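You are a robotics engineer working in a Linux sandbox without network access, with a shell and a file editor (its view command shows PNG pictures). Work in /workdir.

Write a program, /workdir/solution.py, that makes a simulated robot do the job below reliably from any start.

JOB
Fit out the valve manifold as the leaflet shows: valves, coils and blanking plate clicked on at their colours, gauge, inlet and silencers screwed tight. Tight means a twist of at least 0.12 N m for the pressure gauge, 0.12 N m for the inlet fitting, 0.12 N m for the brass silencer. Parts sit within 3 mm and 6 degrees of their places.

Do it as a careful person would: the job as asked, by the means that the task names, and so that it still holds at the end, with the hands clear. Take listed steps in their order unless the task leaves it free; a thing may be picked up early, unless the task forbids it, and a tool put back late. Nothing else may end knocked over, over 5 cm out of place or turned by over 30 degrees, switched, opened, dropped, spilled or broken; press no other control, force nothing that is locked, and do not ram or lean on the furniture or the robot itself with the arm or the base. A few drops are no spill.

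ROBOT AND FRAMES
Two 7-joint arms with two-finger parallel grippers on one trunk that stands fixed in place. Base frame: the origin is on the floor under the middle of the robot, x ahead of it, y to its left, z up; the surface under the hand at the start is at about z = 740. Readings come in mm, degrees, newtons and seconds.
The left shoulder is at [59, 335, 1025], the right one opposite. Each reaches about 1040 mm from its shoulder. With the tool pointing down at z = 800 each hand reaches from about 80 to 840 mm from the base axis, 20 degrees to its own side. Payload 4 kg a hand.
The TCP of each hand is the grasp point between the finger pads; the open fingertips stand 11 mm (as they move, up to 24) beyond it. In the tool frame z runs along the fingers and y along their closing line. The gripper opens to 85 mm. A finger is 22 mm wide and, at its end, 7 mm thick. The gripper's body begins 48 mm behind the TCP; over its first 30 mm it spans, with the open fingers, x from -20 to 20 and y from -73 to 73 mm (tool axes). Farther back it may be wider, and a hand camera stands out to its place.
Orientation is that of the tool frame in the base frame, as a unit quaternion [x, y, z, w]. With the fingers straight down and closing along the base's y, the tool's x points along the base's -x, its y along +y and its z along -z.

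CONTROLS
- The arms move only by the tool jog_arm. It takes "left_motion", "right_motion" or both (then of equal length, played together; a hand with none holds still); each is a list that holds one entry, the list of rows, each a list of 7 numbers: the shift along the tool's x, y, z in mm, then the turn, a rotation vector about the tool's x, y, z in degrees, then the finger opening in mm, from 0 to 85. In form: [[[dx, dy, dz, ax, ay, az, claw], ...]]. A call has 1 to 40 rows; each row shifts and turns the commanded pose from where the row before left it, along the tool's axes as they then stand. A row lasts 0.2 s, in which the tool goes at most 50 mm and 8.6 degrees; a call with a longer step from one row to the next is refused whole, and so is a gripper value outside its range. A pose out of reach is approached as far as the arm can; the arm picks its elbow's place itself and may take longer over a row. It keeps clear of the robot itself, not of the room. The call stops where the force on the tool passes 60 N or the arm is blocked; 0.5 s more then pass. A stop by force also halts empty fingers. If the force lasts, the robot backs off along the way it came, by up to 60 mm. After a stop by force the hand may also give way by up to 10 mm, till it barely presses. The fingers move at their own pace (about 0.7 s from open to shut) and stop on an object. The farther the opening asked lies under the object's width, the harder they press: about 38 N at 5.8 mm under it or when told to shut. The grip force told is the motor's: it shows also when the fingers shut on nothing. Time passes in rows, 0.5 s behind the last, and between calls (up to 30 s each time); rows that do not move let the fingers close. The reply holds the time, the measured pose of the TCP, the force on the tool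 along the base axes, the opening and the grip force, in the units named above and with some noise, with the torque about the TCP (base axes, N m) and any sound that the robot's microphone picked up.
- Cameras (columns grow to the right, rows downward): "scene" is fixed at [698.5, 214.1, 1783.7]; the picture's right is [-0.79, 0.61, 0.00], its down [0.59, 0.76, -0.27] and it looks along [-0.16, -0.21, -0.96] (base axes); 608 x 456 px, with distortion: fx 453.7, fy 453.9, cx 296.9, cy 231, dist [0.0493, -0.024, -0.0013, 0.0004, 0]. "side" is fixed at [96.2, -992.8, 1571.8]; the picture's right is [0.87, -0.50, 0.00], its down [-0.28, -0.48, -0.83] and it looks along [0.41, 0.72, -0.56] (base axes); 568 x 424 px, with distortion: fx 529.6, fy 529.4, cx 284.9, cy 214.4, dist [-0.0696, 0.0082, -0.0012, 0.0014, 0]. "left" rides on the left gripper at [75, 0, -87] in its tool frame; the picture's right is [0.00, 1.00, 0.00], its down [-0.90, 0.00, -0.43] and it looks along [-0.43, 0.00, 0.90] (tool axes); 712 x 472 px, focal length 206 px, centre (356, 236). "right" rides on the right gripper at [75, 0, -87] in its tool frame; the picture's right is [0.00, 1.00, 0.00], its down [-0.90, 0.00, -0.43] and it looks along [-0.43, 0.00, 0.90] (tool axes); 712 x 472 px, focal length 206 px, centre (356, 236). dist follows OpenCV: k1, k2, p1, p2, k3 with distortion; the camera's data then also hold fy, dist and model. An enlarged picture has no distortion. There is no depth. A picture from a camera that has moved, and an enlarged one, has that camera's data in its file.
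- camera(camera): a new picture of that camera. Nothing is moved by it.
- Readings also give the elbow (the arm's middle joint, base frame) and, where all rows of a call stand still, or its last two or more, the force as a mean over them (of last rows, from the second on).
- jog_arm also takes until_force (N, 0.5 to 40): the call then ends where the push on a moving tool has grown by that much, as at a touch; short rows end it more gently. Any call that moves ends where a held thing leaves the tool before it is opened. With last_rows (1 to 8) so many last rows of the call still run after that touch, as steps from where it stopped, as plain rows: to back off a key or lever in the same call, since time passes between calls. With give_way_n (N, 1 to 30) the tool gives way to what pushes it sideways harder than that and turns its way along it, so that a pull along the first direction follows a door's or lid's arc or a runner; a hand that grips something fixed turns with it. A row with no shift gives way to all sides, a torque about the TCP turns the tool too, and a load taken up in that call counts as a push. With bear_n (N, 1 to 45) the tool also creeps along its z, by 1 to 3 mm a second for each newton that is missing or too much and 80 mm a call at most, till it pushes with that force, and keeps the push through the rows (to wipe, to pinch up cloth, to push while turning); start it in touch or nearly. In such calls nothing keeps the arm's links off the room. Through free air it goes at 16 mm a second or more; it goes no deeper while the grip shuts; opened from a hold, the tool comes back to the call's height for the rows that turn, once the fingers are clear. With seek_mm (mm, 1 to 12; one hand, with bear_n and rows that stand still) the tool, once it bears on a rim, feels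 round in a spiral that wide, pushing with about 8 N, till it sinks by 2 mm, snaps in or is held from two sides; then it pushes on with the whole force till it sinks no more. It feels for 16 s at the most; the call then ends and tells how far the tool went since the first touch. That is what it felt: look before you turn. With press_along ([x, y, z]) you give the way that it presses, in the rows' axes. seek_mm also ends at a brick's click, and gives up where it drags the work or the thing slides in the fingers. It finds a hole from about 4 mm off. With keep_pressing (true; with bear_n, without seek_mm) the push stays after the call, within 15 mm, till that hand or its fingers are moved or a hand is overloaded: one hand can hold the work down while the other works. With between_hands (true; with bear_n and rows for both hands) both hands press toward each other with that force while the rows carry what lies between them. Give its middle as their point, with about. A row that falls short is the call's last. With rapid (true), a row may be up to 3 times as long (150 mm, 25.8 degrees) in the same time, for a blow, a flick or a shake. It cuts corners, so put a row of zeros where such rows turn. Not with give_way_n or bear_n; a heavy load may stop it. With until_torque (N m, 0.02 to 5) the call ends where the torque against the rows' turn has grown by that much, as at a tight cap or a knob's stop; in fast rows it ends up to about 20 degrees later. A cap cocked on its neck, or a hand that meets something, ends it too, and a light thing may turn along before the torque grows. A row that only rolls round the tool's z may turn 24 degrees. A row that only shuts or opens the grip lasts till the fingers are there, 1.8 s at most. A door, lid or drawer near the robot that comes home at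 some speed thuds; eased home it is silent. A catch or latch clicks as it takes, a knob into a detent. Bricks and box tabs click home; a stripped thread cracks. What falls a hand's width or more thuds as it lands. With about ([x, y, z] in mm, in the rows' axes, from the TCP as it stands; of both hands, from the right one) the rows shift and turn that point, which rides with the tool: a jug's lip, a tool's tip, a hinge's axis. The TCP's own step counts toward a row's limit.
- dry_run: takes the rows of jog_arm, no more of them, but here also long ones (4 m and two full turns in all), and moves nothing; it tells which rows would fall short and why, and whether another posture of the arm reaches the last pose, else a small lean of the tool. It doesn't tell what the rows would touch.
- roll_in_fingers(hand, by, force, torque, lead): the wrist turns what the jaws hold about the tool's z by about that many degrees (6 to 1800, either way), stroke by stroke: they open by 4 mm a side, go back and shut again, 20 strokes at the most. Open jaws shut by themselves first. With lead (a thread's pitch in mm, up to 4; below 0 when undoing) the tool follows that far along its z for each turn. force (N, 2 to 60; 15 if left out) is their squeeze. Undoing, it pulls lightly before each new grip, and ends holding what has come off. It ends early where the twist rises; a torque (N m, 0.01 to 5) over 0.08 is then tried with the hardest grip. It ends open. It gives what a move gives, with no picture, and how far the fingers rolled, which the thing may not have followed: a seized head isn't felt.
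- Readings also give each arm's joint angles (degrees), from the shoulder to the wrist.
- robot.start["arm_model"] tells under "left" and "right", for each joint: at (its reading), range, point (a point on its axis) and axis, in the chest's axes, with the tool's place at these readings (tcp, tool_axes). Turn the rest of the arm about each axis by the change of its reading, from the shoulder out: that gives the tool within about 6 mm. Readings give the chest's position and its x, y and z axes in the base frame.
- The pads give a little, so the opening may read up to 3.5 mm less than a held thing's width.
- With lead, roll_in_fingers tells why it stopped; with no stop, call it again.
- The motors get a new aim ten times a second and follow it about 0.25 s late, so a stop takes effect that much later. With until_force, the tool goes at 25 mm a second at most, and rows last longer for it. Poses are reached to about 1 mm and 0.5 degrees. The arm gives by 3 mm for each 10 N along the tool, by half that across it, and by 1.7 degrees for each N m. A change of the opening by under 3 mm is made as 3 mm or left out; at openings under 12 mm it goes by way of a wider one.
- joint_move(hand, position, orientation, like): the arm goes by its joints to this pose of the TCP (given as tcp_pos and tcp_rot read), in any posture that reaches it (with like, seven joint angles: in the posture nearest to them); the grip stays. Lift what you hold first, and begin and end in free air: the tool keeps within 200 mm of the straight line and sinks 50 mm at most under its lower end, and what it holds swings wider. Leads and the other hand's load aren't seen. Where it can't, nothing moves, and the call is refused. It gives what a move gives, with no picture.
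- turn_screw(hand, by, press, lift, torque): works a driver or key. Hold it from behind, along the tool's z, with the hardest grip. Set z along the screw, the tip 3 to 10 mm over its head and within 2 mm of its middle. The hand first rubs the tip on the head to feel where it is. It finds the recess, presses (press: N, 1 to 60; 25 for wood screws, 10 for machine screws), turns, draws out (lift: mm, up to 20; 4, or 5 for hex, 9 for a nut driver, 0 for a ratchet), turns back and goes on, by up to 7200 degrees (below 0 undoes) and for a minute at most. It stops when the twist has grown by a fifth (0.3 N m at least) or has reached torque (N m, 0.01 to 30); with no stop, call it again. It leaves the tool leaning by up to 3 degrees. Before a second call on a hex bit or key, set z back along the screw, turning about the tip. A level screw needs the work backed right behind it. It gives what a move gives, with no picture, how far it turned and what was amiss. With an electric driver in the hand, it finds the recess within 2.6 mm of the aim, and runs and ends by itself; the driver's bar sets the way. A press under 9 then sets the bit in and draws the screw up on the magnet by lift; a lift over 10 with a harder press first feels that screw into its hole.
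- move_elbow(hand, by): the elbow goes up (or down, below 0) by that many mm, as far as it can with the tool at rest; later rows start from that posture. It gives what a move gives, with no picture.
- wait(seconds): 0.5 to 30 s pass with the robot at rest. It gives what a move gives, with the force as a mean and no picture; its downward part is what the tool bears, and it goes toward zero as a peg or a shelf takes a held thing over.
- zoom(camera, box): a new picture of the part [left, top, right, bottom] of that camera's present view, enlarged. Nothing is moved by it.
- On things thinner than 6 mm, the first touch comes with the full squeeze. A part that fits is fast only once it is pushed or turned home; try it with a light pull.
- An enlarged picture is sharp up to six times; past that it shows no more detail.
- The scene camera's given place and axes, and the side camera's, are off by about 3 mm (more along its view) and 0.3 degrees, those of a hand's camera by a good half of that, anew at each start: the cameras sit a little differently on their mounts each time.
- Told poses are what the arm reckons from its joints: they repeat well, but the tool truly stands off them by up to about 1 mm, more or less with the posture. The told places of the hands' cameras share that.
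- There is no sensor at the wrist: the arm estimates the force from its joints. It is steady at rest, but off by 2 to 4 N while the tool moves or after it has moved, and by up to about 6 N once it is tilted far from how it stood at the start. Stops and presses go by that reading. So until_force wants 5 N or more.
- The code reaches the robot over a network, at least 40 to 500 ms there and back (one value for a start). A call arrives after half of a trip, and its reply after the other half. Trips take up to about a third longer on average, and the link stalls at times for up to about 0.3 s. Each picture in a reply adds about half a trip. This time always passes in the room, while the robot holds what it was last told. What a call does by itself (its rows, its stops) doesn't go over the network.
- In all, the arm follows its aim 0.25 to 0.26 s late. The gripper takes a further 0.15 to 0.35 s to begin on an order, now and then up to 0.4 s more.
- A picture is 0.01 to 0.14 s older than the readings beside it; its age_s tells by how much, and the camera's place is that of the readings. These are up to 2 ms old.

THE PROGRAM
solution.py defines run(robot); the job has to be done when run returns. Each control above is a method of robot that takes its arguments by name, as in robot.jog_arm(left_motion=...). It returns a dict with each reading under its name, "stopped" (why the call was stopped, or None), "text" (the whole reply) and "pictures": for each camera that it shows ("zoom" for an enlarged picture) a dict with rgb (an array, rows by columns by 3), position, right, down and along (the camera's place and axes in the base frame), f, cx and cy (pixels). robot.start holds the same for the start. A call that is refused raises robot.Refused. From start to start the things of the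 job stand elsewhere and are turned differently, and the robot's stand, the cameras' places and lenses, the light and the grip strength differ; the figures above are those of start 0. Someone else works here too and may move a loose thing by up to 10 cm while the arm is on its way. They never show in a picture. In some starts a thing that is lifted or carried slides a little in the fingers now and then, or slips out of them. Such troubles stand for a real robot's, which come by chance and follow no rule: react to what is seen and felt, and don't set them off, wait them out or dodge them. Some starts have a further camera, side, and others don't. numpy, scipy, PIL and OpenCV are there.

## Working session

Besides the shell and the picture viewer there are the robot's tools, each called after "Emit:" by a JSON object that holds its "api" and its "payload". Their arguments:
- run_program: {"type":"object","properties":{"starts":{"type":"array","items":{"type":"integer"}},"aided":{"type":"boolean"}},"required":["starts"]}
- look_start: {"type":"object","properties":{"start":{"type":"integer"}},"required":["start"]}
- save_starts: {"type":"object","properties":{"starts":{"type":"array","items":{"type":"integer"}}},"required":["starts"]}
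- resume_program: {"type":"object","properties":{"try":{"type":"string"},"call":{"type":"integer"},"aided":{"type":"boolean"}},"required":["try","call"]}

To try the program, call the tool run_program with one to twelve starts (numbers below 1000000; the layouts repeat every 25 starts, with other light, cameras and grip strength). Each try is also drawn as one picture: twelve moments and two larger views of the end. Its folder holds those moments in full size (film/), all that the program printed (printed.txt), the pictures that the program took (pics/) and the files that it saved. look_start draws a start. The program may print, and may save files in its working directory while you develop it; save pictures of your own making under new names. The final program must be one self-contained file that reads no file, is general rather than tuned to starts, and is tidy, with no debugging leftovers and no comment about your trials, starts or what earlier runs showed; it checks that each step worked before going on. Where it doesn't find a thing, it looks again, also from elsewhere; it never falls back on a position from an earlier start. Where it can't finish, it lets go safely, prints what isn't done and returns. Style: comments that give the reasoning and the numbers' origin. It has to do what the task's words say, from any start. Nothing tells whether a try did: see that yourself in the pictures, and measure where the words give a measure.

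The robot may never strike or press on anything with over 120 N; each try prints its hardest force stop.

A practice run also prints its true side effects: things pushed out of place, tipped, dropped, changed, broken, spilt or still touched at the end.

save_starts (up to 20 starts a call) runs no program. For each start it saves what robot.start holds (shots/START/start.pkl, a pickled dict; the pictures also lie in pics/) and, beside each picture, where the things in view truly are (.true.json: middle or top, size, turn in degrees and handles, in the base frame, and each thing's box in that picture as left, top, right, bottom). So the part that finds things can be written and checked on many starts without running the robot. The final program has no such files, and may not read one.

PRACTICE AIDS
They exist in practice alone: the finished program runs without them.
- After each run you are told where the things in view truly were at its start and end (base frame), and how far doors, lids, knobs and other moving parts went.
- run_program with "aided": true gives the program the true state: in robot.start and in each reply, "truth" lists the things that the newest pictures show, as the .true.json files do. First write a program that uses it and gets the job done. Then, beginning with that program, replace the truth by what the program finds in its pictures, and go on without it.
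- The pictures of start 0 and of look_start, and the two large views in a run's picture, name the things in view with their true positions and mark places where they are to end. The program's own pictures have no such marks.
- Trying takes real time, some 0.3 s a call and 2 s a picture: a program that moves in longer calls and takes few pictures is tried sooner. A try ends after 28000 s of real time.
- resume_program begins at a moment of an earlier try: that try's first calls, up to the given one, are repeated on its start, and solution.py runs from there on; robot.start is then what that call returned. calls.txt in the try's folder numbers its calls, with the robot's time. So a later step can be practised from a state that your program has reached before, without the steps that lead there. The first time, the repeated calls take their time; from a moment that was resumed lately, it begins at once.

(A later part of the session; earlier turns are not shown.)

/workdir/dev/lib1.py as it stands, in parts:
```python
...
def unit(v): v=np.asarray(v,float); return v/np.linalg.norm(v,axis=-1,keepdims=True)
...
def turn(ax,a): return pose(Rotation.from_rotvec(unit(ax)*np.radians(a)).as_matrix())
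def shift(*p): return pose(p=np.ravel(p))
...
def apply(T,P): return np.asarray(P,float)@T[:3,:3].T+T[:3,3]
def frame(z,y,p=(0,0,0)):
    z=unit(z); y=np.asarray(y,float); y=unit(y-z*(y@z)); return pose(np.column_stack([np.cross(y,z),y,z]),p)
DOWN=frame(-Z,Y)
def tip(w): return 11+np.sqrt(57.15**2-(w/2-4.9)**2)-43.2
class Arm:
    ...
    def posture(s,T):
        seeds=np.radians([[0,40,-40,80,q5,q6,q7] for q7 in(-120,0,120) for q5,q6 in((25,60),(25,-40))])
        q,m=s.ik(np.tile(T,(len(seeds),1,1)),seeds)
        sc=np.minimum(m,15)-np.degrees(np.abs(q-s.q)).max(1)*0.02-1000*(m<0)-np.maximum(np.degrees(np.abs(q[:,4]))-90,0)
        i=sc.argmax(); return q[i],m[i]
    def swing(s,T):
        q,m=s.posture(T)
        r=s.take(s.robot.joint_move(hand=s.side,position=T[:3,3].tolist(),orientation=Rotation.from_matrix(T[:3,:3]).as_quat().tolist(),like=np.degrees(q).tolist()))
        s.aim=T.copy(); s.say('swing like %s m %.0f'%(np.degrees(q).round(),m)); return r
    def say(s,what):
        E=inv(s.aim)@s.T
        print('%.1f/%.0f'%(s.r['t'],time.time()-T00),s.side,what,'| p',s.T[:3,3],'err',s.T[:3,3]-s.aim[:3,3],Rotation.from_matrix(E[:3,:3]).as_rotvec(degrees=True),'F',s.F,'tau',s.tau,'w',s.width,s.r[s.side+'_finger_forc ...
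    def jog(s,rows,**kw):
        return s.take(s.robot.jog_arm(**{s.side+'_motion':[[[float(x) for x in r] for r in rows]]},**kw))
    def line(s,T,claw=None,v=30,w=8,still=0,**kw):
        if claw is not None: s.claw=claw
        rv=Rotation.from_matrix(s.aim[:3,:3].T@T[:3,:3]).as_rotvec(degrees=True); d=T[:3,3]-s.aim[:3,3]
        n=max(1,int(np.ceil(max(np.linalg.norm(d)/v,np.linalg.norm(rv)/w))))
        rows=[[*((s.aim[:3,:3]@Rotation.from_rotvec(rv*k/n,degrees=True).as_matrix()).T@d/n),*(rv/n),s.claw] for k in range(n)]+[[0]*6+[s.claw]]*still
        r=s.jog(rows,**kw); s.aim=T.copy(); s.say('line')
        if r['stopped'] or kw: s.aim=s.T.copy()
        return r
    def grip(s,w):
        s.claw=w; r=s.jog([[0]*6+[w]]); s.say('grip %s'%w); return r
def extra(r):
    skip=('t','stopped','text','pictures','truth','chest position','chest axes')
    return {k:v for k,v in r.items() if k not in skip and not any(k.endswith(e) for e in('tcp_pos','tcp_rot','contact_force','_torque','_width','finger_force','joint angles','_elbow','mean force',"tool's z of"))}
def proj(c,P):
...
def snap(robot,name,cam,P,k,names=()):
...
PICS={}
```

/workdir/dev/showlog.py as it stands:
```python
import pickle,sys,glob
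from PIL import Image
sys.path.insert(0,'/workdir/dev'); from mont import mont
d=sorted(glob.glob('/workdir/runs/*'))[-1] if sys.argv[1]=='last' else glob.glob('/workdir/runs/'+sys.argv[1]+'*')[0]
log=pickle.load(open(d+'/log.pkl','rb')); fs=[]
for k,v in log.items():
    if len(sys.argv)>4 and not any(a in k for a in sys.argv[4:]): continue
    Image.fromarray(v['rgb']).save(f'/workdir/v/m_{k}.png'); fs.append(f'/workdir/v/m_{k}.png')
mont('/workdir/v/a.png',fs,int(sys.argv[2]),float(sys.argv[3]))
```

View /workdir/v/a.png

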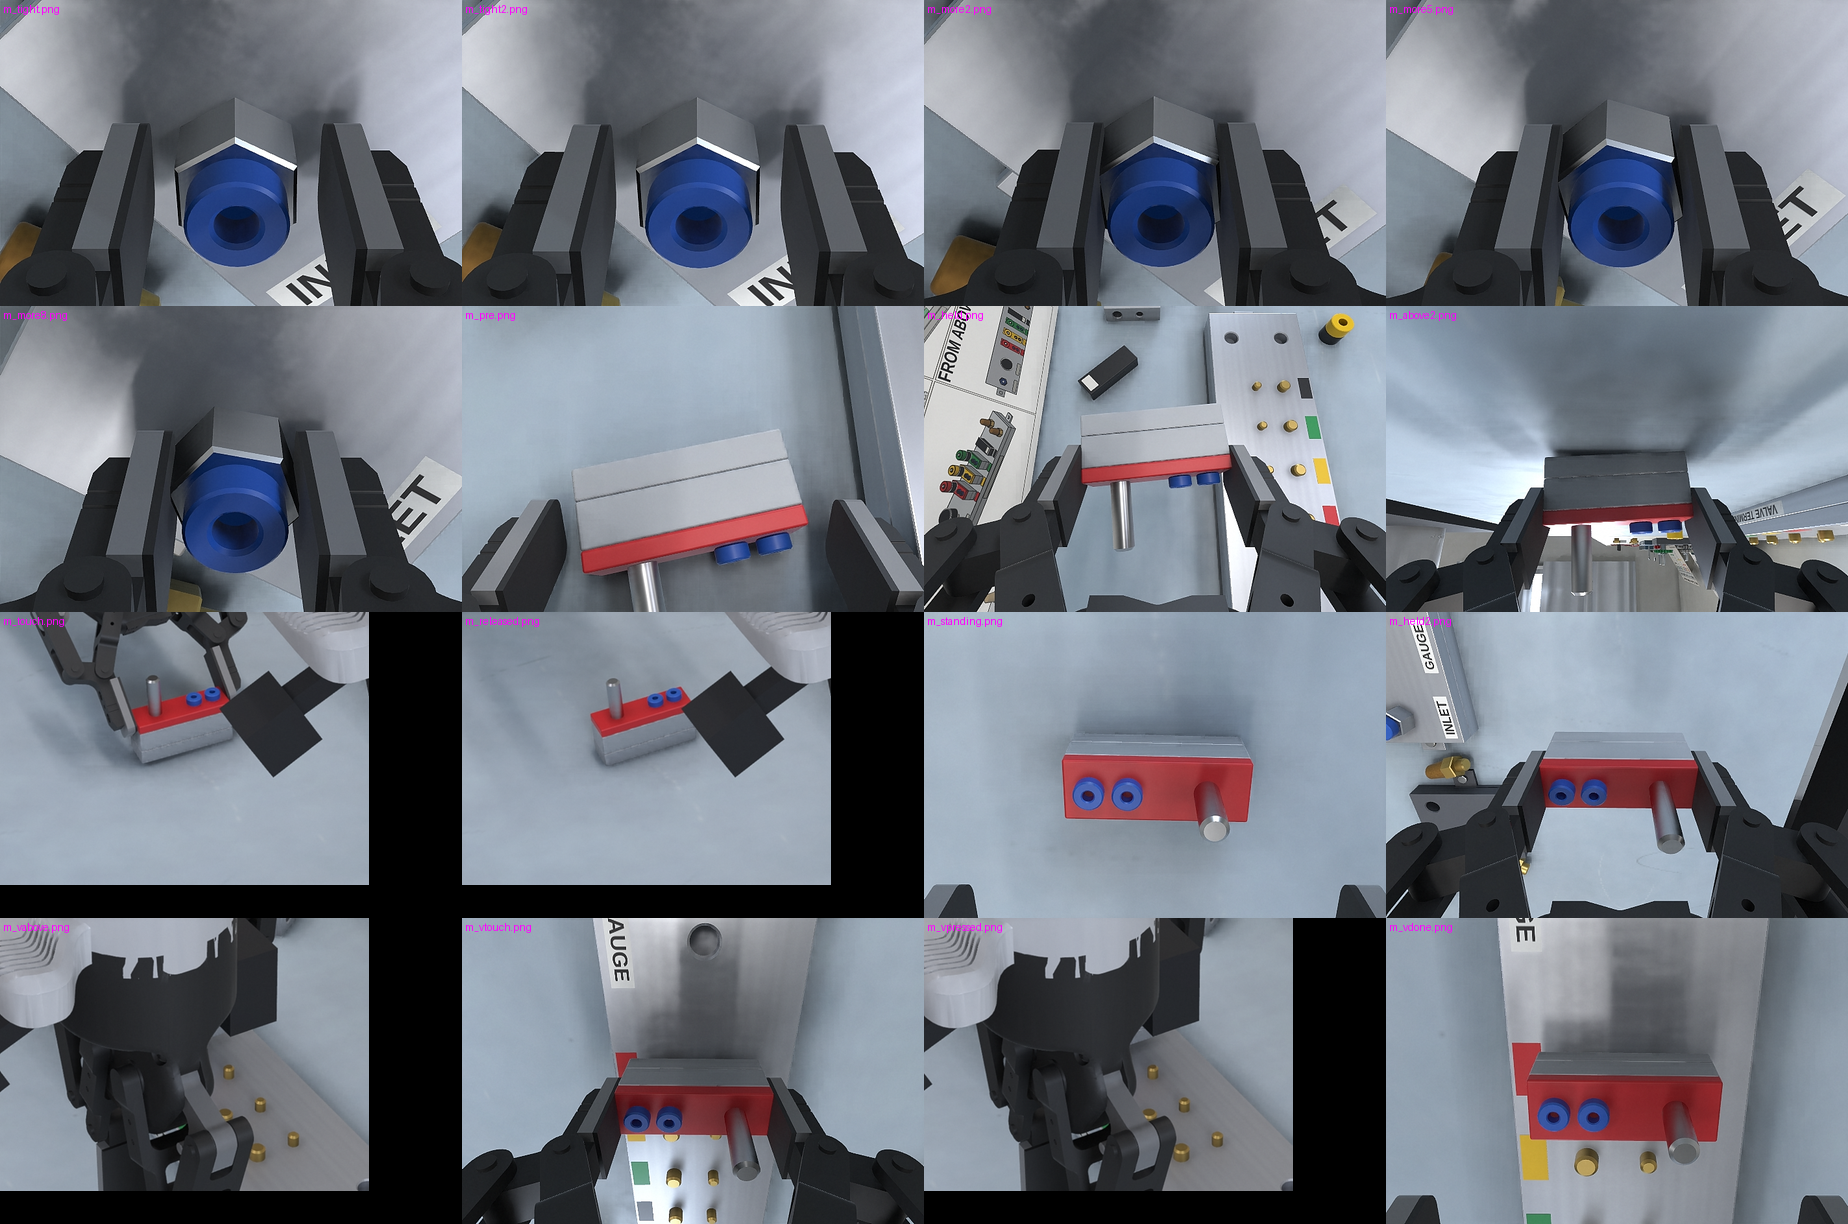

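```bash
cd /workdir; python3 - <<'E'
import pickle,numpy as np
L=pickle.load(open('runs/008_start0/log.pkl','rb'))
for k in ('vtouch','vdone'): print(k,L[k]['position'],L[k]['T'][:3,3])
E
tail -3 runs/008_start0/calls.txt; cat dev/lib1.py > solution.py; cat >> solution.py <<'E'
def up(T,h): return shift(0,0,h)@T
def back(T,h): return T@shift(0,0,-h)
def run(robot):
    A=Arm(robot,'right'); L=Arm(robot,'left')
    PICS.update(robot.camera(camera='side')['pictures'])
    G=frame(-Z,Y,[0,0,10+tip(64)])
    Q=shift(614,-41,776)@turn(Z,-90)
    L.swing(up(Q@G,40)); L.line(Q@G,still=1); L.grip(0); L.line(up(L.aim,10))
    S=shift(617.2,-40,768)@turn(Z,-90)
    L.line(up(S@G,11),still=2)
    L.line(up(S@G,-5),v=2,until_force=5); snap(robot,'vtouch',L,S[:3,3],2)
    for k in range(8):
        L.line(up(L.aim,-2),still=2)
        if k%2: snap(robot,'v%d'%k,L,S[:3,3],2)
        if L.F[2]>35: break
    L.line(up(S@G,0),still=2)
    for k in range(3):
        L.line(up(L.aim,1.5),still=2)
    snap(robot,'vpull',L,S[:3,3],2)
    L.grip(80); L.line(up(L.aim,100)); snap(robot,'vdone',L,S[:3,3],4)
    L.swing(shift(400,350,1000)@DOWN)
    # coil
    G=frame(-Z,X,[0,0,10+tip(24)])
    Q=shift(652,-306,740)
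    A.swing(up(Q@G,70)); A.grip(40); A.line(Q@G,still=1); A.grip(0); A.line(up(A.aim,120)); snap(robot,'cheld',A,apply(A.T,[0,0,20]),4)
    S=shift(635,-40,802)
    A.swing(up(S@G,70)); snap(robot,'cabove',A,S[:3,3]+[0,0,30],3); A.line(up(S@G,27),still=2); snap(robot,'cabove2',A,S[:3,3]+[0,0,30],3)
    A.line(up(S@G,-5),v=2,until_force=5); snap(robot,'ctouch',A,S[:3,3],3)
    r=A.jog([[0,0,0,0,0,0,0]]*3,bear_n=30,seek_mm=4); A.say('seek'); print(r['text']); snap(robot,'cseek',A,S[:3,3],3)
    A.aim=A.T.copy(); A.line(A.aim,still=2); A.line(up(A.aim,2),still=2);A.line(up(A.aim,2),still=2)
    A.grip(40); A.line(up(A.aim,100),still=2); snap(robot,'cdone',A,S[:3,3],4)
E
```

```text
vtouch [612.9  35.2 896.3] [611.9 -39.9 808.3]
vdone [612.8  34.4 970.6] [611.8 -40.8 882.6]
105 232.2 s jog_arm
106 233.8 s jog_arm
107 234.0 s zoom
```

Emit:
{"api": "resume_program", "payload": {"try": "runs/008_start0", "call": 107, "aided": true}}

```text
start 0: the program ran to its end; ended at 328 s after 49 calls; force stops 0; side effects: none; picture: runs/009_start0/film.png
truly, at the start (base frame, mm): inlet fitting middle [432.0, -21.0, 751.0], turned -83.0 degrees; pressure gauge middle [676.0, 354.0, 759.0], turned -153.0 degrees; brass silencer middle [564.0, 297.0, 750.0], turned -23.0 degrees; brass silencer middle [605.0, 150.0, 750.0], turned -73.0 degrees; red valve middle [723.0, -58.0, 751.0], turned 90.0 degrees; yellow valve middle [750.0, -290.0, 751.0], turned -101.0 degrees; green valve middle [773.0, 123.0, 751.0], turned 113.0 degrees; blanking plate middle [773.0, -187.0, 748.0], turned 133.0 degrees; red coil middle [652.0, -306.0, 753.0], turned 173.0 degrees; yellow coil middle [519.0, -240.0, 753.0], turned 19.0 degrees; green coil middle [625.0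, -366.0, 753.0], turned -122.0 degrees; rod end middle [547.0, 515.0, 748.0], turned -90.0 degrees; rod end middle [617.0, 515.0, 748.0], turned -90.0 degrees
truly, at the end (base frame, mm): inlet fitting middle [617.0, 85.0, 776.0], turned -130.0 degrees; pressure gauge middle [676.0, 354.0, 759.0], turned -153.0 degrees; brass silencer middle [564.0, 297.0, 750.0], turned -23.0 degrees; brass silencer middle [605.0, 150.0, 750.0], turned -73.0 degrees; red valve middle [617.0, -40.0, 798.0], turned -90.0 degrees; yellow valve middle [750.0, -290.0, 751.0], turned -101.0 degrees; green valve middle [773.0, 123.0, 751.0], turned 113.0 degrees; blanking plate middle [773.0, -187.0, 748.0], turned 133.0 degrees; red coil middle [634.0, -40.0, 814.0], turned 162.0 degrees; yellow coil middle [519.0, -240.0, 753.0], turned 19.0 degrees; green coil middle [625.0, -366.0, 753.0], turned -122.0 degrees; leaflet middle [936.0, -70.0, 873.0], turned -90.0 degrees; rod end middle [547.0, 515.0, 748.0], turned -90.0 degrees; rod end middle [617.0, 515.0, 748.0], turned -90.0 degrees; blue cap middle [547.0, 590.0, 745.0], turned -90.0 degrees; rod end middle [687.0, 515.0, 748.0], turned -90.0 degrees
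ch [('red valve', [618.0, -40.0, 798.0], -90.0, 2, [768.0, 828.0]), ('red coil', [636.0, -40.0, 813.0], 173.0, 0, [800.0, 826.0])]
319.4/265 right seek | p [631.7 -44.  834.8] err [-3.9 -4.5 -0.1] [-1.62  0.65  2.11] F [11.1  1.7  8. ] tau [ 0.33 -0.1   0.01] w 23.0 37.8 q [ 12.  60. -38.  58.  35.  70.  42.] None {'the right tool went since the first touch': [-3.9, -4.4, 0.3]}
t: 319.4
left_tcp_pos: [400.3, 350.3, 1000.2]
left_tcp_rot: [-0.001, 1.0, -0.002, 0.001]
left_contact_force: [0.1, 0.7, -0.7]
left_mean force: [0.21, 0.67, -0.75]
left_torque: [-0.15, -0.03, 0.03]
left_width: 80.3
left_finger_force: 0.1
left_joint angles: [-60.1, 22.5, -75.2, 105.8, 23.0, 69.6, 157.6]
left_elbow: [128.0, 469.0, 1416.0]
right_tcp_pos: [631.7, -44.0, 834.8]
right_tcp_rot: [0.719, 0.695, 0.013, 0.006]
right_contact_force: [11.1, 1.7, 8.0]
right_mean force: [1.15, -0.32, 8.27]
right_torque: [0.33, -0.1, 0.01]
right_width: 23.0
right_finger_force: 37.8
right_joint angles: [11.6, 59.9, -38.1, 58.2, 35.0, 70.3, 42.5]
right_elbow: [415.9, -264.0, 1238.9]
right joints allow a turn about the tool's z of: [260.0, -140.0]
the right tool went since the first touch: [-3.9, -4.4, 0.3]
chest position: [-0.0, 0.1, 1024.8]
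chest axes: [[1.0, 0.0, -0.0001], [0.0, 1.0, -0.0001], [0.0001, 0.0001, 1.0]]
   snap cseek [('red valve', [616.0, -42.0, 799.0], -90.0, 5, [768.0, 830.0]), ('red coil', [632.0, -44.0, 815.0], 164.0, 5, [800.0, 829.0])]
321.2/270 right line | p [631.6 -43.9 834.8] err [-0.1  0.1  0. ] [0. 0. 0.] F [10.9  2.   8. ] tau [ 0.29 -0.11  0.04] w 23.0 37.6 q [ 12.  60. -38.  58.  35.  70.  43.] None {}
322.5/273 right line | p [631.4 -43.8 835.1] err [-0.3  0.2 -1.7] [-0.08 -0.08  0.32] F [13.   3.4  5.1] tau [-0.01  0.02  0.04] w 23.0 37.8 q [ 12.  60. -38.  58.  35.  70.  42.] None {}
323.9/276 right line | p [631.4 -43.9 835.2] err [-0.3  0.1 -3.6] [-0.08 -0.08  0.32] F [13.6  3.8  3.7] tau [0.02 0.   0.07] w 23.0 37.9 q [ 12.  60. -38.  58.  35.  70.  42.] None {}
325.7/279 right grip 40 | p [631.6 -44.  835.1] err [-0.1  0.  -3.7] [-0.08 -0.08  0.32] F [1.2 0.  0.4] tau [-0.06  0.24  0.15] w 40.6 0.0 q [ 12.  60. -38.  58.  35.  70.  42.] None {}
327.6/281 right line | p [625.8 -43.9 930.8] err [-5.9  0.1 -8. ] [ 1.61 -0.67 -0.16] F [ 0.8 -0.2  0.6] tau [0.02 0.25 0.12] w 40.6 0.1 q [ 14.  55. -39.  48.  31.  85.  47.] None {}
   snap cdone [('red valve', [617.0, -40.0, 798.0], -90.0, 0, [769.0, 827.0]), ('red coil', [634.0, -40.0, 814.0], 162.0, 0, [801.0, 827.0])]
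```

```bash
cd /workdir; python3 dev/showlog.py last 4 0.65; cat $(ls -d runs/* | tail -1)/printed.txt | grep -v '^left_\|^right_\|^chest' | sed 's/ q \[[^]]*\]//'
```

```text
235.8/130 left swing like [  23.   64.  -35.   45.   32.   78. -137.] m 38 | p [613.9 -40.8 843.2] err [-0.1   0.2  -0.92] [ 0.24 -0.08 -0.08] F [ 0.5 -0.2  0.3] tau [-0.01  0.09  0.05] w 80.3 0.1 None {}
237.1/132 left line | p [614.  -40.8 804.2] err [0.   0.2  0.08] [ 0.24 -0.08 -0.16] F [ 1.2 -0.1  0.9] tau [-0.02  0.12  0.03] w 80.3 0.0 None {}
239.4/134 left grip 0 | p [614.  -40.9 804.7] err [0.   0.1  0.58] [ 0.16 -0.16 -0.16] F [ 1.1 -0.2  0.8] tau [0.   0.1  0.01] w 64.0 37.2 None {}
240.4/136 left line | p [613.4 -40.6 813.2] err [-0.6   0.4  -0.92] [ 0.16 -0.16 -0.16] F [ 0.6 -0.1 -1.8] tau [-0.03  0.12 -0.1 ] w 64.0 37.7 None {}
241.8/138 left line | p [617.2 -40.2 806.8] err [ 0.   -0.2  -0.32] [ 0.16 -0.16 -0.16] F [ 0.8 -0.6 -0.3] tau [0.07 0.11 0.1 ] w 64.0 37.5 None {}
244.1/141 left line | p [616.9 -40.3 797.9] err [-0.3  -0.3   6.78] [ 0.16 -0.16 -0.16] F [ 0.7 -0.6 -0.1] tau [ 0.14  0.18 -0.03] w 64.0 37.4 stopped in row 8 (left hand): the force on the tool changed by as much as was asked; the commanded pose now lies on the row's line, as far along as the tool got {'stopped in row 8 (left hand)': "the force on the tool changed by as much as was asked; the commanded pose now lies on the row's line, as far along as the tool got"}
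   snap vtouch [('red valve', [617.0, -40.0, 798.0], -90.0, 0, [769.0, 827.0])]
245.9/144 left line | p [617.  -40.4 797.9] err [ 0.1 -0.1  2. ] [-0.08  0.08 -0.  ] F [-0.2 -0.1  2.4] tau [ 0.15  0.18 -0.03] w 64.0 37.2 None {}
247.2/146 left line | p [617.  -40.4 797.9] err [ 0.1 -0.1  4. ] [-0.08  0.08 -0.  ] F [-1.   0.9  5.3] tau [ 0.14  0.22 -0.02] w 64.0 37.5 None {}
   snap v1 [('red valve', [617.0, -40.0, 798.0], -90.0, 0, [769.0, 827.0])]
249.0/150 left line | p [617.  -40.4 797.8] err [ 0.1 -0.1  5.9] [-0.08  0.08 -0.  ] F [-2.3  1.6  8. ] tau [ 0.17  0.22 -0.02] w 64.0 37.8 None {}
250.4/152 left line | p [617.  -40.3 797.8] err [0.1 0.  7.9] [-0.08  0.08 -0.  ] F [-3.2  2.4 10.7] tau [ 0.19  0.25 -0.01] w 64.0 37.3 None {}
   snap v3 [('red valve', [617.0, -40.0, 798.0], -90.0, 0, [769.0, 827.0])]
252.1/155 left line | p [617.  -40.3 797.8] err [0.1 0.  9.9] [-0.08  0.08 -0.  ] F [-4.2  3.1 13.5] tau [0.22 0.31 0.01] w 64.0 38.1 None {}
253.5/157 left line | p [617.1 -40.3 797.7] err [ 0.2  0.  11.8] [-0.16 -0.    0.  ] F [-5.3  3.9 16.2] tau [0.24 0.33 0.  ] w 64.0 38.0 None {}
   snap v5 [('red valve', [617.0, -40.0, 798.0], -90.0, 0, [769.0, 827.0])]
255.3/161 left line | p [617.1 -40.4 797.7] err [ 0.2 -0.1 13.8] [-0.16 -0.    0.  ] F [-6.3  4.6 18.9] tau [0.26 0.37 0.01] w 64.0 37.5 None {}
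256.6/164 left line | p [617.  -40.5 797.5] err [ 0.1 -0.2 15.6] [-0.16 -0.    0.  ] F [-7.   4.9 20.1] tau [0.26 0.35 0.  ] w 64.0 37.3 None {}
   snap v7 [('red valve', [617.0, -40.0, 798.0], -90.0, 0, [769.0, 827.0])]
258.4/168 left line | p [616.9 -40.5 797.8] err [-0.3  -0.5   1.68] [-0.16  0.16  0.32] F [-1.2  0.   2.6] tau [0.01 0.21 0.02] w 64.0 37.2 None {}
259.8/170 left line | p [617.  -40.4 797.8] err [-0.2  -0.4   0.18] [-0.16  0.16  0.16] F [-0.8 -2.  -0.5] tau [-0.03  0.18  0.04] w 64.0 37.1 None {}
261.2/172 left line | p [616.9 -40.3 797.9] err [-0.3  -0.3  -1.22] [-0.16  0.16  0.16] F [-0.5 -2.6 -2. ] tau [-0.03  0.2   0.05] w 64.0 37.5 None {}
262.6/175 left line | p [616.9 -40.  799.6] err [-0.3   0.   -1.02] [-0.16  0.16  0.16] F [-0.6 -2.5 -3. ] tau [-0.1   0.19  0.08] w 64.0 37.4 None {}
   snap vpull [('red valve', [617.0, -40.0, 800.0], -91.0, 1, [771.0, 830.0])]
264.3/178 left grip 80 | p [617.6 -39.3 800.9] err [0.4  0.7  0.28] [-0.16  0.16  0.16] F [ 0.9  0.  -1.3] tau [ 0.08  0.15 -0.02] w 80.3 0.0 None {}
265.9/180 left line | p [616.8 -39.6 901. ] err [-0.4   0.4   0.38] [-0.16  0.16  0.32] F [ 0.3  0.9 -1.4] tau [-0.07  0.05  0.05] w 80.0 0.0 None {}
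   snap vdone [('red valve', [617.0, -40.0, 798.0], -90.0, 0, [769.0, 827.0])]
281.9/195 left swing like [-59.  22. -74. 106.  22.  69. 158.] m 17 | p [ 400.2  350.2 1000.2] err [0.2 0.2 0.2] [ 0.23 -0.11 -0.11] F [ 0.9 -0.1 -1.1] tau [0.14 0.15 0.01] w 80.3 0.0 None {}
287.3/200 right swing like [-12.  52. -29.  69.  25.  65.  72.] m 52 | p [ 652.5 -305.8  844.2] err [ 0.5   0.2  -0.31] [-0.24  0.08  0.08] F [ 1.7 -1.5 -1. ] tau [0.15 0.33 0.09] w 40.6 0.1 None {}
288.3/201 right grip 40 | p [ 652.3 -305.9  844.5] err [ 0.3   0.1  -0.01] [-0.24  0.08  0.08] F [ 1.6 -1.5 -1. ] tau [0.16 0.31 0.09] w 40.6 0.1 None {}
289.8/202 right line | p [ 651.6 -305.6  774.3] err [-0.4   0.4  -0.21] [-0.08  0.08  0.08] F [ 0.1 -0.8  0.8] tau [ 0.09  0.14 -0.01] w 40.6 0.2 None {}
291.4/204 right grip 0 | p [ 651.7 -305.8  774.7] err [-0.3   0.2   0.19] [-0.24  0.08  0.08] F [ 0.1 -0.9  0.7] tau [0.05 0.13 0.01] w 23.8 38.0 None {}
293.0/207 right line | p [ 651.8 -305.9  894.5] err [-0.2   0.1  -0.01] [-0.08  0.08  0.08] F [ 0.2 -0.4  1. ] tau [0.04 0.15 0.12] w 23.8 38.0 None {}
   snap cheld [('red coil', [652.0, -306.0, 873.0], 173.0, 0, [860.0, 886.0])]
295.7/212 right swing like [ 13.  58. -41.  47.  34.  83.  48.] m 34 | p [635.  -39.8 906.6] err [0.   0.2  0.09] [ 0.16 -0.16 -0.16] F [ 1.  -0.1  0.3] tau [-0.04  0.24  0.04] w 23.8 37.7 None {}
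   snap cabove [('red valve', [617.0, -40.0, 798.0], -90.0, 0, [769.0, 827.0])]
297.6/216 right line | p [635.3 -40.2 863.9] err [ 0.3  -0.2   0.39] [ 0.08 -0.08 -0.16] F [1.3 0.2 0.6] tau [-0.05  0.44  0.05] w 23.8 38.3 None {}
   snap cabove2 [('red valve', [617.0, -40.0, 798.0], -90.0, 0, [769.0, 827.0]), ('red coil', [635.0, -40.0, 842.0], 173.0, 0, [829.0, 856.0])]
302.0/225 right line | p [635.6 -39.5 834.9] err [0.6  0.5  3.39] [ 0.08 -0.08 -0.16] F [ 0.3 -1.5  4.4] tau [0.1  0.22 0.12] w 23.8 37.9 None {}
   snap ctouch [('red valve', [618.0, -40.0, 798.0], -90.0, 2, [768.0, 828.0]), ('red coil', [636.0, -40.0, 813.0], 173.0, 0, [800.0, 826.0])]
319.4/265 right seek | p [631.7 -44.  834.8] err [-3.9 -4.5 -0.1] [-1.62  0.65  2.11] F [11.1  1.7  8. ] tau [ 0.33 -0.1   0.01] w 23.0 37.8 None {'the right tool went since the first touch': [-3.9, -4.4, 0.3]}
t: 319.4
right joints allow a turn about the tool's z of: [260.0, -140.0]
the right tool went since the first touch: [-3.9, -4.4, 0.3]
   snap cseek [('red valve', [616.0, -42.0, 799.0], -90.0, 5, [768.0, 830.0]), ('red coil', [632.0, -44.0, 815.0], 164.0, 5, [800.0, 829.0])]
321.2/270 right line | p [631.6 -43.9 834.8] err [-0.1  0.1  0. ] [0. 0. 0.] F [10.9  2.   8. ] tau [ 0.29 -0.11  0.04] w 23.0 37.6 None {}
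322.5/273 right line | p [631.4 -43.8 835.1] err [-0.3  0.2 -1.7] [-0.08 -0.08  0.32] F [13.   3.4  5.1] tau [-0.01  0.02  0.04] w 23.0 37.8 None {}
323.9/276 right line | p [631.4 -43.9 835.2] err [-0.3  0.1 -3.6] [-0.08 -0.08  0.32] F [13.6  3.8  3.7] tau [0.02 0.   0.07] w 23.0 37.9 None {}
325.7/279 right grip 40 | p [631.6 -44.  835.1] err [-0.1  0.  -3.7] [-0.08 -0.08  0.32] F [1.2 0.  0.4] tau [-0.06  0.24  0.15] w 40.6 0.0 None {}
327.6/281 right line | p [625.8 -43.9 930.8] err [-5.9  0.1 -8. ] [ 1.61 -0.67 -0.16] F [ 0.8 -0.2  0.6] tau [0.02 0.25 0.12] w 40.6 0.1 None {}
   snap cdone [('red valve', [617.0, -40.0, 798.0], -90.0, 0, [769.0, 827.0]), ('red coil', [634.0, -40.0, 814.0], 162.0, 0, [801.0, 827.0])]
```

```bash
cd /workdir; grep -n "26[4-6]\.\| 281" runs/009_start0/calls.txt; cat dev/lib1.py > solution.py; cat >> solution.py <<'E'
def up(T,h): return shift(0,0,h)@T
def back(T,h): return T@shift(0,0,-h)
def press(robot,L,fmax,P,name,step=3):
    sh=unit([59-L.T[0,3],(335 if L.side=='left' else -335)-L.T[1,3],0]); F0=L.F.copy(); T0=L.aim.copy()
    for k in range(14):
        f=L.F-F0
        L.line(shift(sh*0.24*step+[f[0]*0.2,f[1]*0.2,-step])@L.aim,still=2)
        if L.F[2]>fmax or any('sound' in k for k in L.r): break
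    print('offset',L.aim[:3,3]-L.T[:3,3],sh); print(L.r['text'][-200:])
    snap(robot,name,L,P,3)
    L.line(T0,still=1)
def run(robot):
    A=Arm(robot,'right'); L=Arm(robot,'left')
    PICS.update(robot.camera(camera='side')['pictures'])
    S=shift(617.2,-40,768)@turn(Z,-90)
    G=frame(-Z,X,[0,2,33+tip(10)])
    L.grip(12); L.swing(up(S@G,50)); L.line(up(S@G,2),still=1)
    press(robot,L,42,S[:3,3],'vp')
    L.line(up(L.aim,60)); snap(robot,'vdone',L,S[:3,3],4)
    L.swing(shift(400,350,1000)@DOWN)
    G=frame(-Z,X,[0,0,10+tip(24)])
    Q=shift(652,-306,740)
    A.swing(up(Q@G,70)); A.line(Q@G,still=1); A.grip(0); A.line(up(A.aim,120))
    S=shift(635,-40,800)
    A.swing(up(S@G,60)); A.line(up(S@G,28),still=2); A.line(up(S@G,2),v=5,until_force=6); snap(robot,'ctouch',A,S[:3,3],3)
    press(robot,A,25,S[:3,3],'cp')
    for k in range(3): A.line(up(A.aim,2),still=2)
    snap(robot,'cpull',A,S[:3,3],3)
    A.grip(40); A.line(up(A.aim,100),still=2); snap(robot,'cdone',A,S[:3,3],4)
    # plate
    Q=shift(773,-187,740)@turn(Z,133)
    G=frame(-Z,Y,[0,0,2+tip(64)])
    if A.posture(Q@G)[1]<A.posture(Q@G@turn(Z,180))[1]: G=G@turn(Z,180)
    print(A.posture(Q@G)[1])
    G=shift(0,0,8)@turn(Y,-10)@shift(0,0,-8)@G
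    if (Q@G)[0,2]<0: G=shift(0,0,8)@turn(Y,20)@shift(0,0,-8)@G
    G=up(G,2)
    A.grip(80); A.swing(up(Q@G,70)); snap(robot,'plate',A,Q[:3,3],4); A.line(Q@G,still=1); A.grip(0); A.line(up(A.aim,120)); snap(robot,'pheld',A,apply(A.T,[0,0,20]),2)
    S=shift(617.2,-160,768)@turn(Z,90)
    A.swing(up(S@G,90)); A.line(up(S@G,11),still=2);  A.line(up(S@G,-3),v=3,until_force=5); snap(robot,'ptouch',A,S[:3,3],2)
    press(robot,A,20,S[:3,3],'pp')
    A.grip(80); A.line(up(A.aim,100),still=2); snap(robot,'pdone',A,S[:3,3],4)
E
sed -i 's/return {k:v for k,v in r.items() if k not in skip and/return {k:v for k,v in r.items() if k not in skip and "stopped" not in k and/' dev/lib1.py solution.py
```

```text
133:133 264.3 s jog_arm
134:134 265.9 s jog_arm
135:135 266.1 s zoom
136:136 281.9 s joint_move
```

Emit:
{"api": "resume_program", "payload": {"try": "runs/009_start0", "call": 135, "aided": true}}

```text
start 0: the program ran to its end; ended at 388 s after 75 calls; force stops 0; side effects: none; picture: runs/010_start0/film.png
truly, at the start (base frame, mm): inlet fitting middle [432.0, -21.0, 751.0], turned -83.0 degrees; pressure gauge middle [676.0, 354.0, 759.0], turned -153.0 degrees; brass silencer middle [564.0, 297.0, 750.0], turned -23.0 degrees; brass silencer middle [605.0, 150.0, 750.0], turned -73.0 degrees; red valve middle [723.0, -58.0, 751.0], turned 90.0 degrees; yellow valve middle [750.0, -290.0, 751.0], turned -101.0 degrees; green valve middle [773.0, 123.0, 751.0], turned 113.0 degrees; blanking plate middle [773.0, -187.0, 748.0], turned 133.0 degrees; red coil middle [652.0, -306.0, 753.0], turned 173.0 degrees; yellow coil middle [519.0, -240.0, 753.0], turned 19.0 degrees; green coil middle [625.0, -366.0, 753.0], turned -122.0 degrees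; rod end middle [547.0, 515.0, 748.0], turned -90.0 degrees; rod end middle [617.0, 515.0, 748.0], turned -90.0 degrees
truly, at the end (base frame, mm): inlet fitting middle [617.0, 85.0, 776.0], turned -130.0 degrees; pressure gauge middle [676.0, 354.0, 759.0], turned -153.0 degrees; brass silencer middle [564.0, 297.0, 750.0], turned -23.0 degrees; brass silencer middle [605.0, 150.0, 750.0], turned -73.0 degrees; red valve middle [627.0, -72.0, 784.0], turned 142.0 degrees; yellow valve middle [750.0, -290.0, 751.0], turned -101.0 degrees; green valve middle [773.0, 123.0, 751.0], turned 113.0 degrees; blanking plate middle [617.0, -160.0, 784.0], turned 90.0 degrees; red coil middle [643.0, -87.0, 781.0], turned 178.0 degrees; yellow coil middle [519.0, -240.0, 753.0], turned 19.0 degrees; green coil middle [625.0, -366.0, 753.0], turned -122.0 degrees; leaflet middle [936.0, -70.0, 873.0], turned -90.0 degrees; rod end middle [547.0, 515.0, 748.0], turned -90.0 degrees; rod end middle [617.0, 515.0, 748.0], turned -90.0 degrees; blue cap middle [547.0, 590.0, 745.0], turned -90.0 degrees; rod end middle [687.0, 515.0, 748.0], turned -90.0 degrees
au [-0.02  0.27  0.11] w 64.0 37.8 q [   8.   57.  -30.   69.   36.   68. -134.] None {}
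375.7/204 right line | p [ 617.2 -157.9  798.2] err [ 0.   -0.   11.27] [-0.17 -0.1   0.07] F [0.9 0.5 1.5] tau [-0.15  0.37 -0.09] w 64.0 37.6 q [   8.   57.  -29.   69.   36.   67. -133.] stopped in row 3 (right hand): the force on the tool changed by as much as was asked; the commanded pose now lies on the row's line, as far along as the tool got {}
   snap ptouch [('blanking plate', [617.0, -160.0, 784.0], 90.0, 0, [776.0, 792.0])]
377.5/208 right line | p [ 617.3 -157.9  798.2] err [0.79 0.22 3.  ] [-0.09  0.08  0.15] F [ 0.8 -0.6  5.6] tau [-0.18  0.41 -0.05] w 64.0 37.7 q [   8.   57.  -29.   69.   36.   67. -133.] None {}
378.9/211 right line | p [ 617.3 -157.9  798.2] err [1.49 0.66 6.  ] [-0.01 -0.    0.16] F [ 0.7 -0.2  9.9] tau [-0.19  0.51 -0.05] w 64.0 38.6 q [   8.   57.  -29.   69.   36.   67. -133.] None {}
380.2/213 right line | p [ 617.3 -158.   798.2] err [2.22 0.91 9.  ] [-0.01 -0.    0.16] F [ 0.6  0.3 14. ] tau [-0.22  0.58 -0.08] w 64.0 38.1 q [   8.   57.  -29.   69.   36.   67. -133.] None {}
381.6/216 right line | p [ 617.3 -157.9  798.2] err [ 2.97  1.27 12.  ] [-0.01 -0.    0.16] F [ 0.6 -0.8 18.5] tau [-0.24  0.71 -0.08] w 64.0 37.6 q [   8.   57.  -29.   69.   36.   67. -133.] None {}
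382.9/219 right line | p [ 617.2 -157.9  798. ] err [ 3.61  1.75 14.8 ] [ 0.31 -0.    0.19] F [ 0.2 -0.5 22.5] tau [-0.23  0.7  -0.06] w 64.0 38.0 q [   8.   57.  -29.   69.   36.   67. -134.] None {}
offset [ -3.61  -1.75 -14.8 ] [-0.95 -0.3   0.  ]
09.0, -285.0, 1255.2]
right joints allow a turn about the tool's z of: [100.0, -320.0]
chest position: [-0.2, 0.1, 1024.8]
chest axes: [[1.0, 0.0, 0.0005], [0.0, 1.0, -0.0001], [-0.0005, 0.0001, 1.0]]
   snap pp [('blanking plate', [617.0, -160.0, 784.0], 90.0, 0, [776.0, 792.0])]
384.5/223 right line | p [ 617.2 -157.9  798. ] err [ 0.   0.  -0.2] [0. 0. 0.] F [0.8 0.1 1.1] tau [-0.15  0.31 -0.05] w 64.0 37.6 q [   8.   57.  -29.   69.   36.   67. -133.] None {}
385.9/224 right grip 80 | p [ 617.2 -157.9  798. ] err [ 0.   0.  -0.2] [0. 0. 0.] F [1.  0.3 0.6] tau [-0.18  0.32 -0.07] w 80.3 0.1 q [   8.   57.  -29.   69.   36.   67. -133.] None {}
387.9/225 right line | p [ 617.  -157.5  898.1] err [-0.2  0.4 -0.1] [0. 0. 0.] F [ 2.   0.  -0.3] tau [0.08 0.35 0.05] w 80.3 0.1 q [   8.   51.  -31.   63.   33.   79. -129.] None {}
   snap pdone [('blanking plate', [617.0, -160.0, 784.0], 90.0, 0, [776.0, 792.0])]
```

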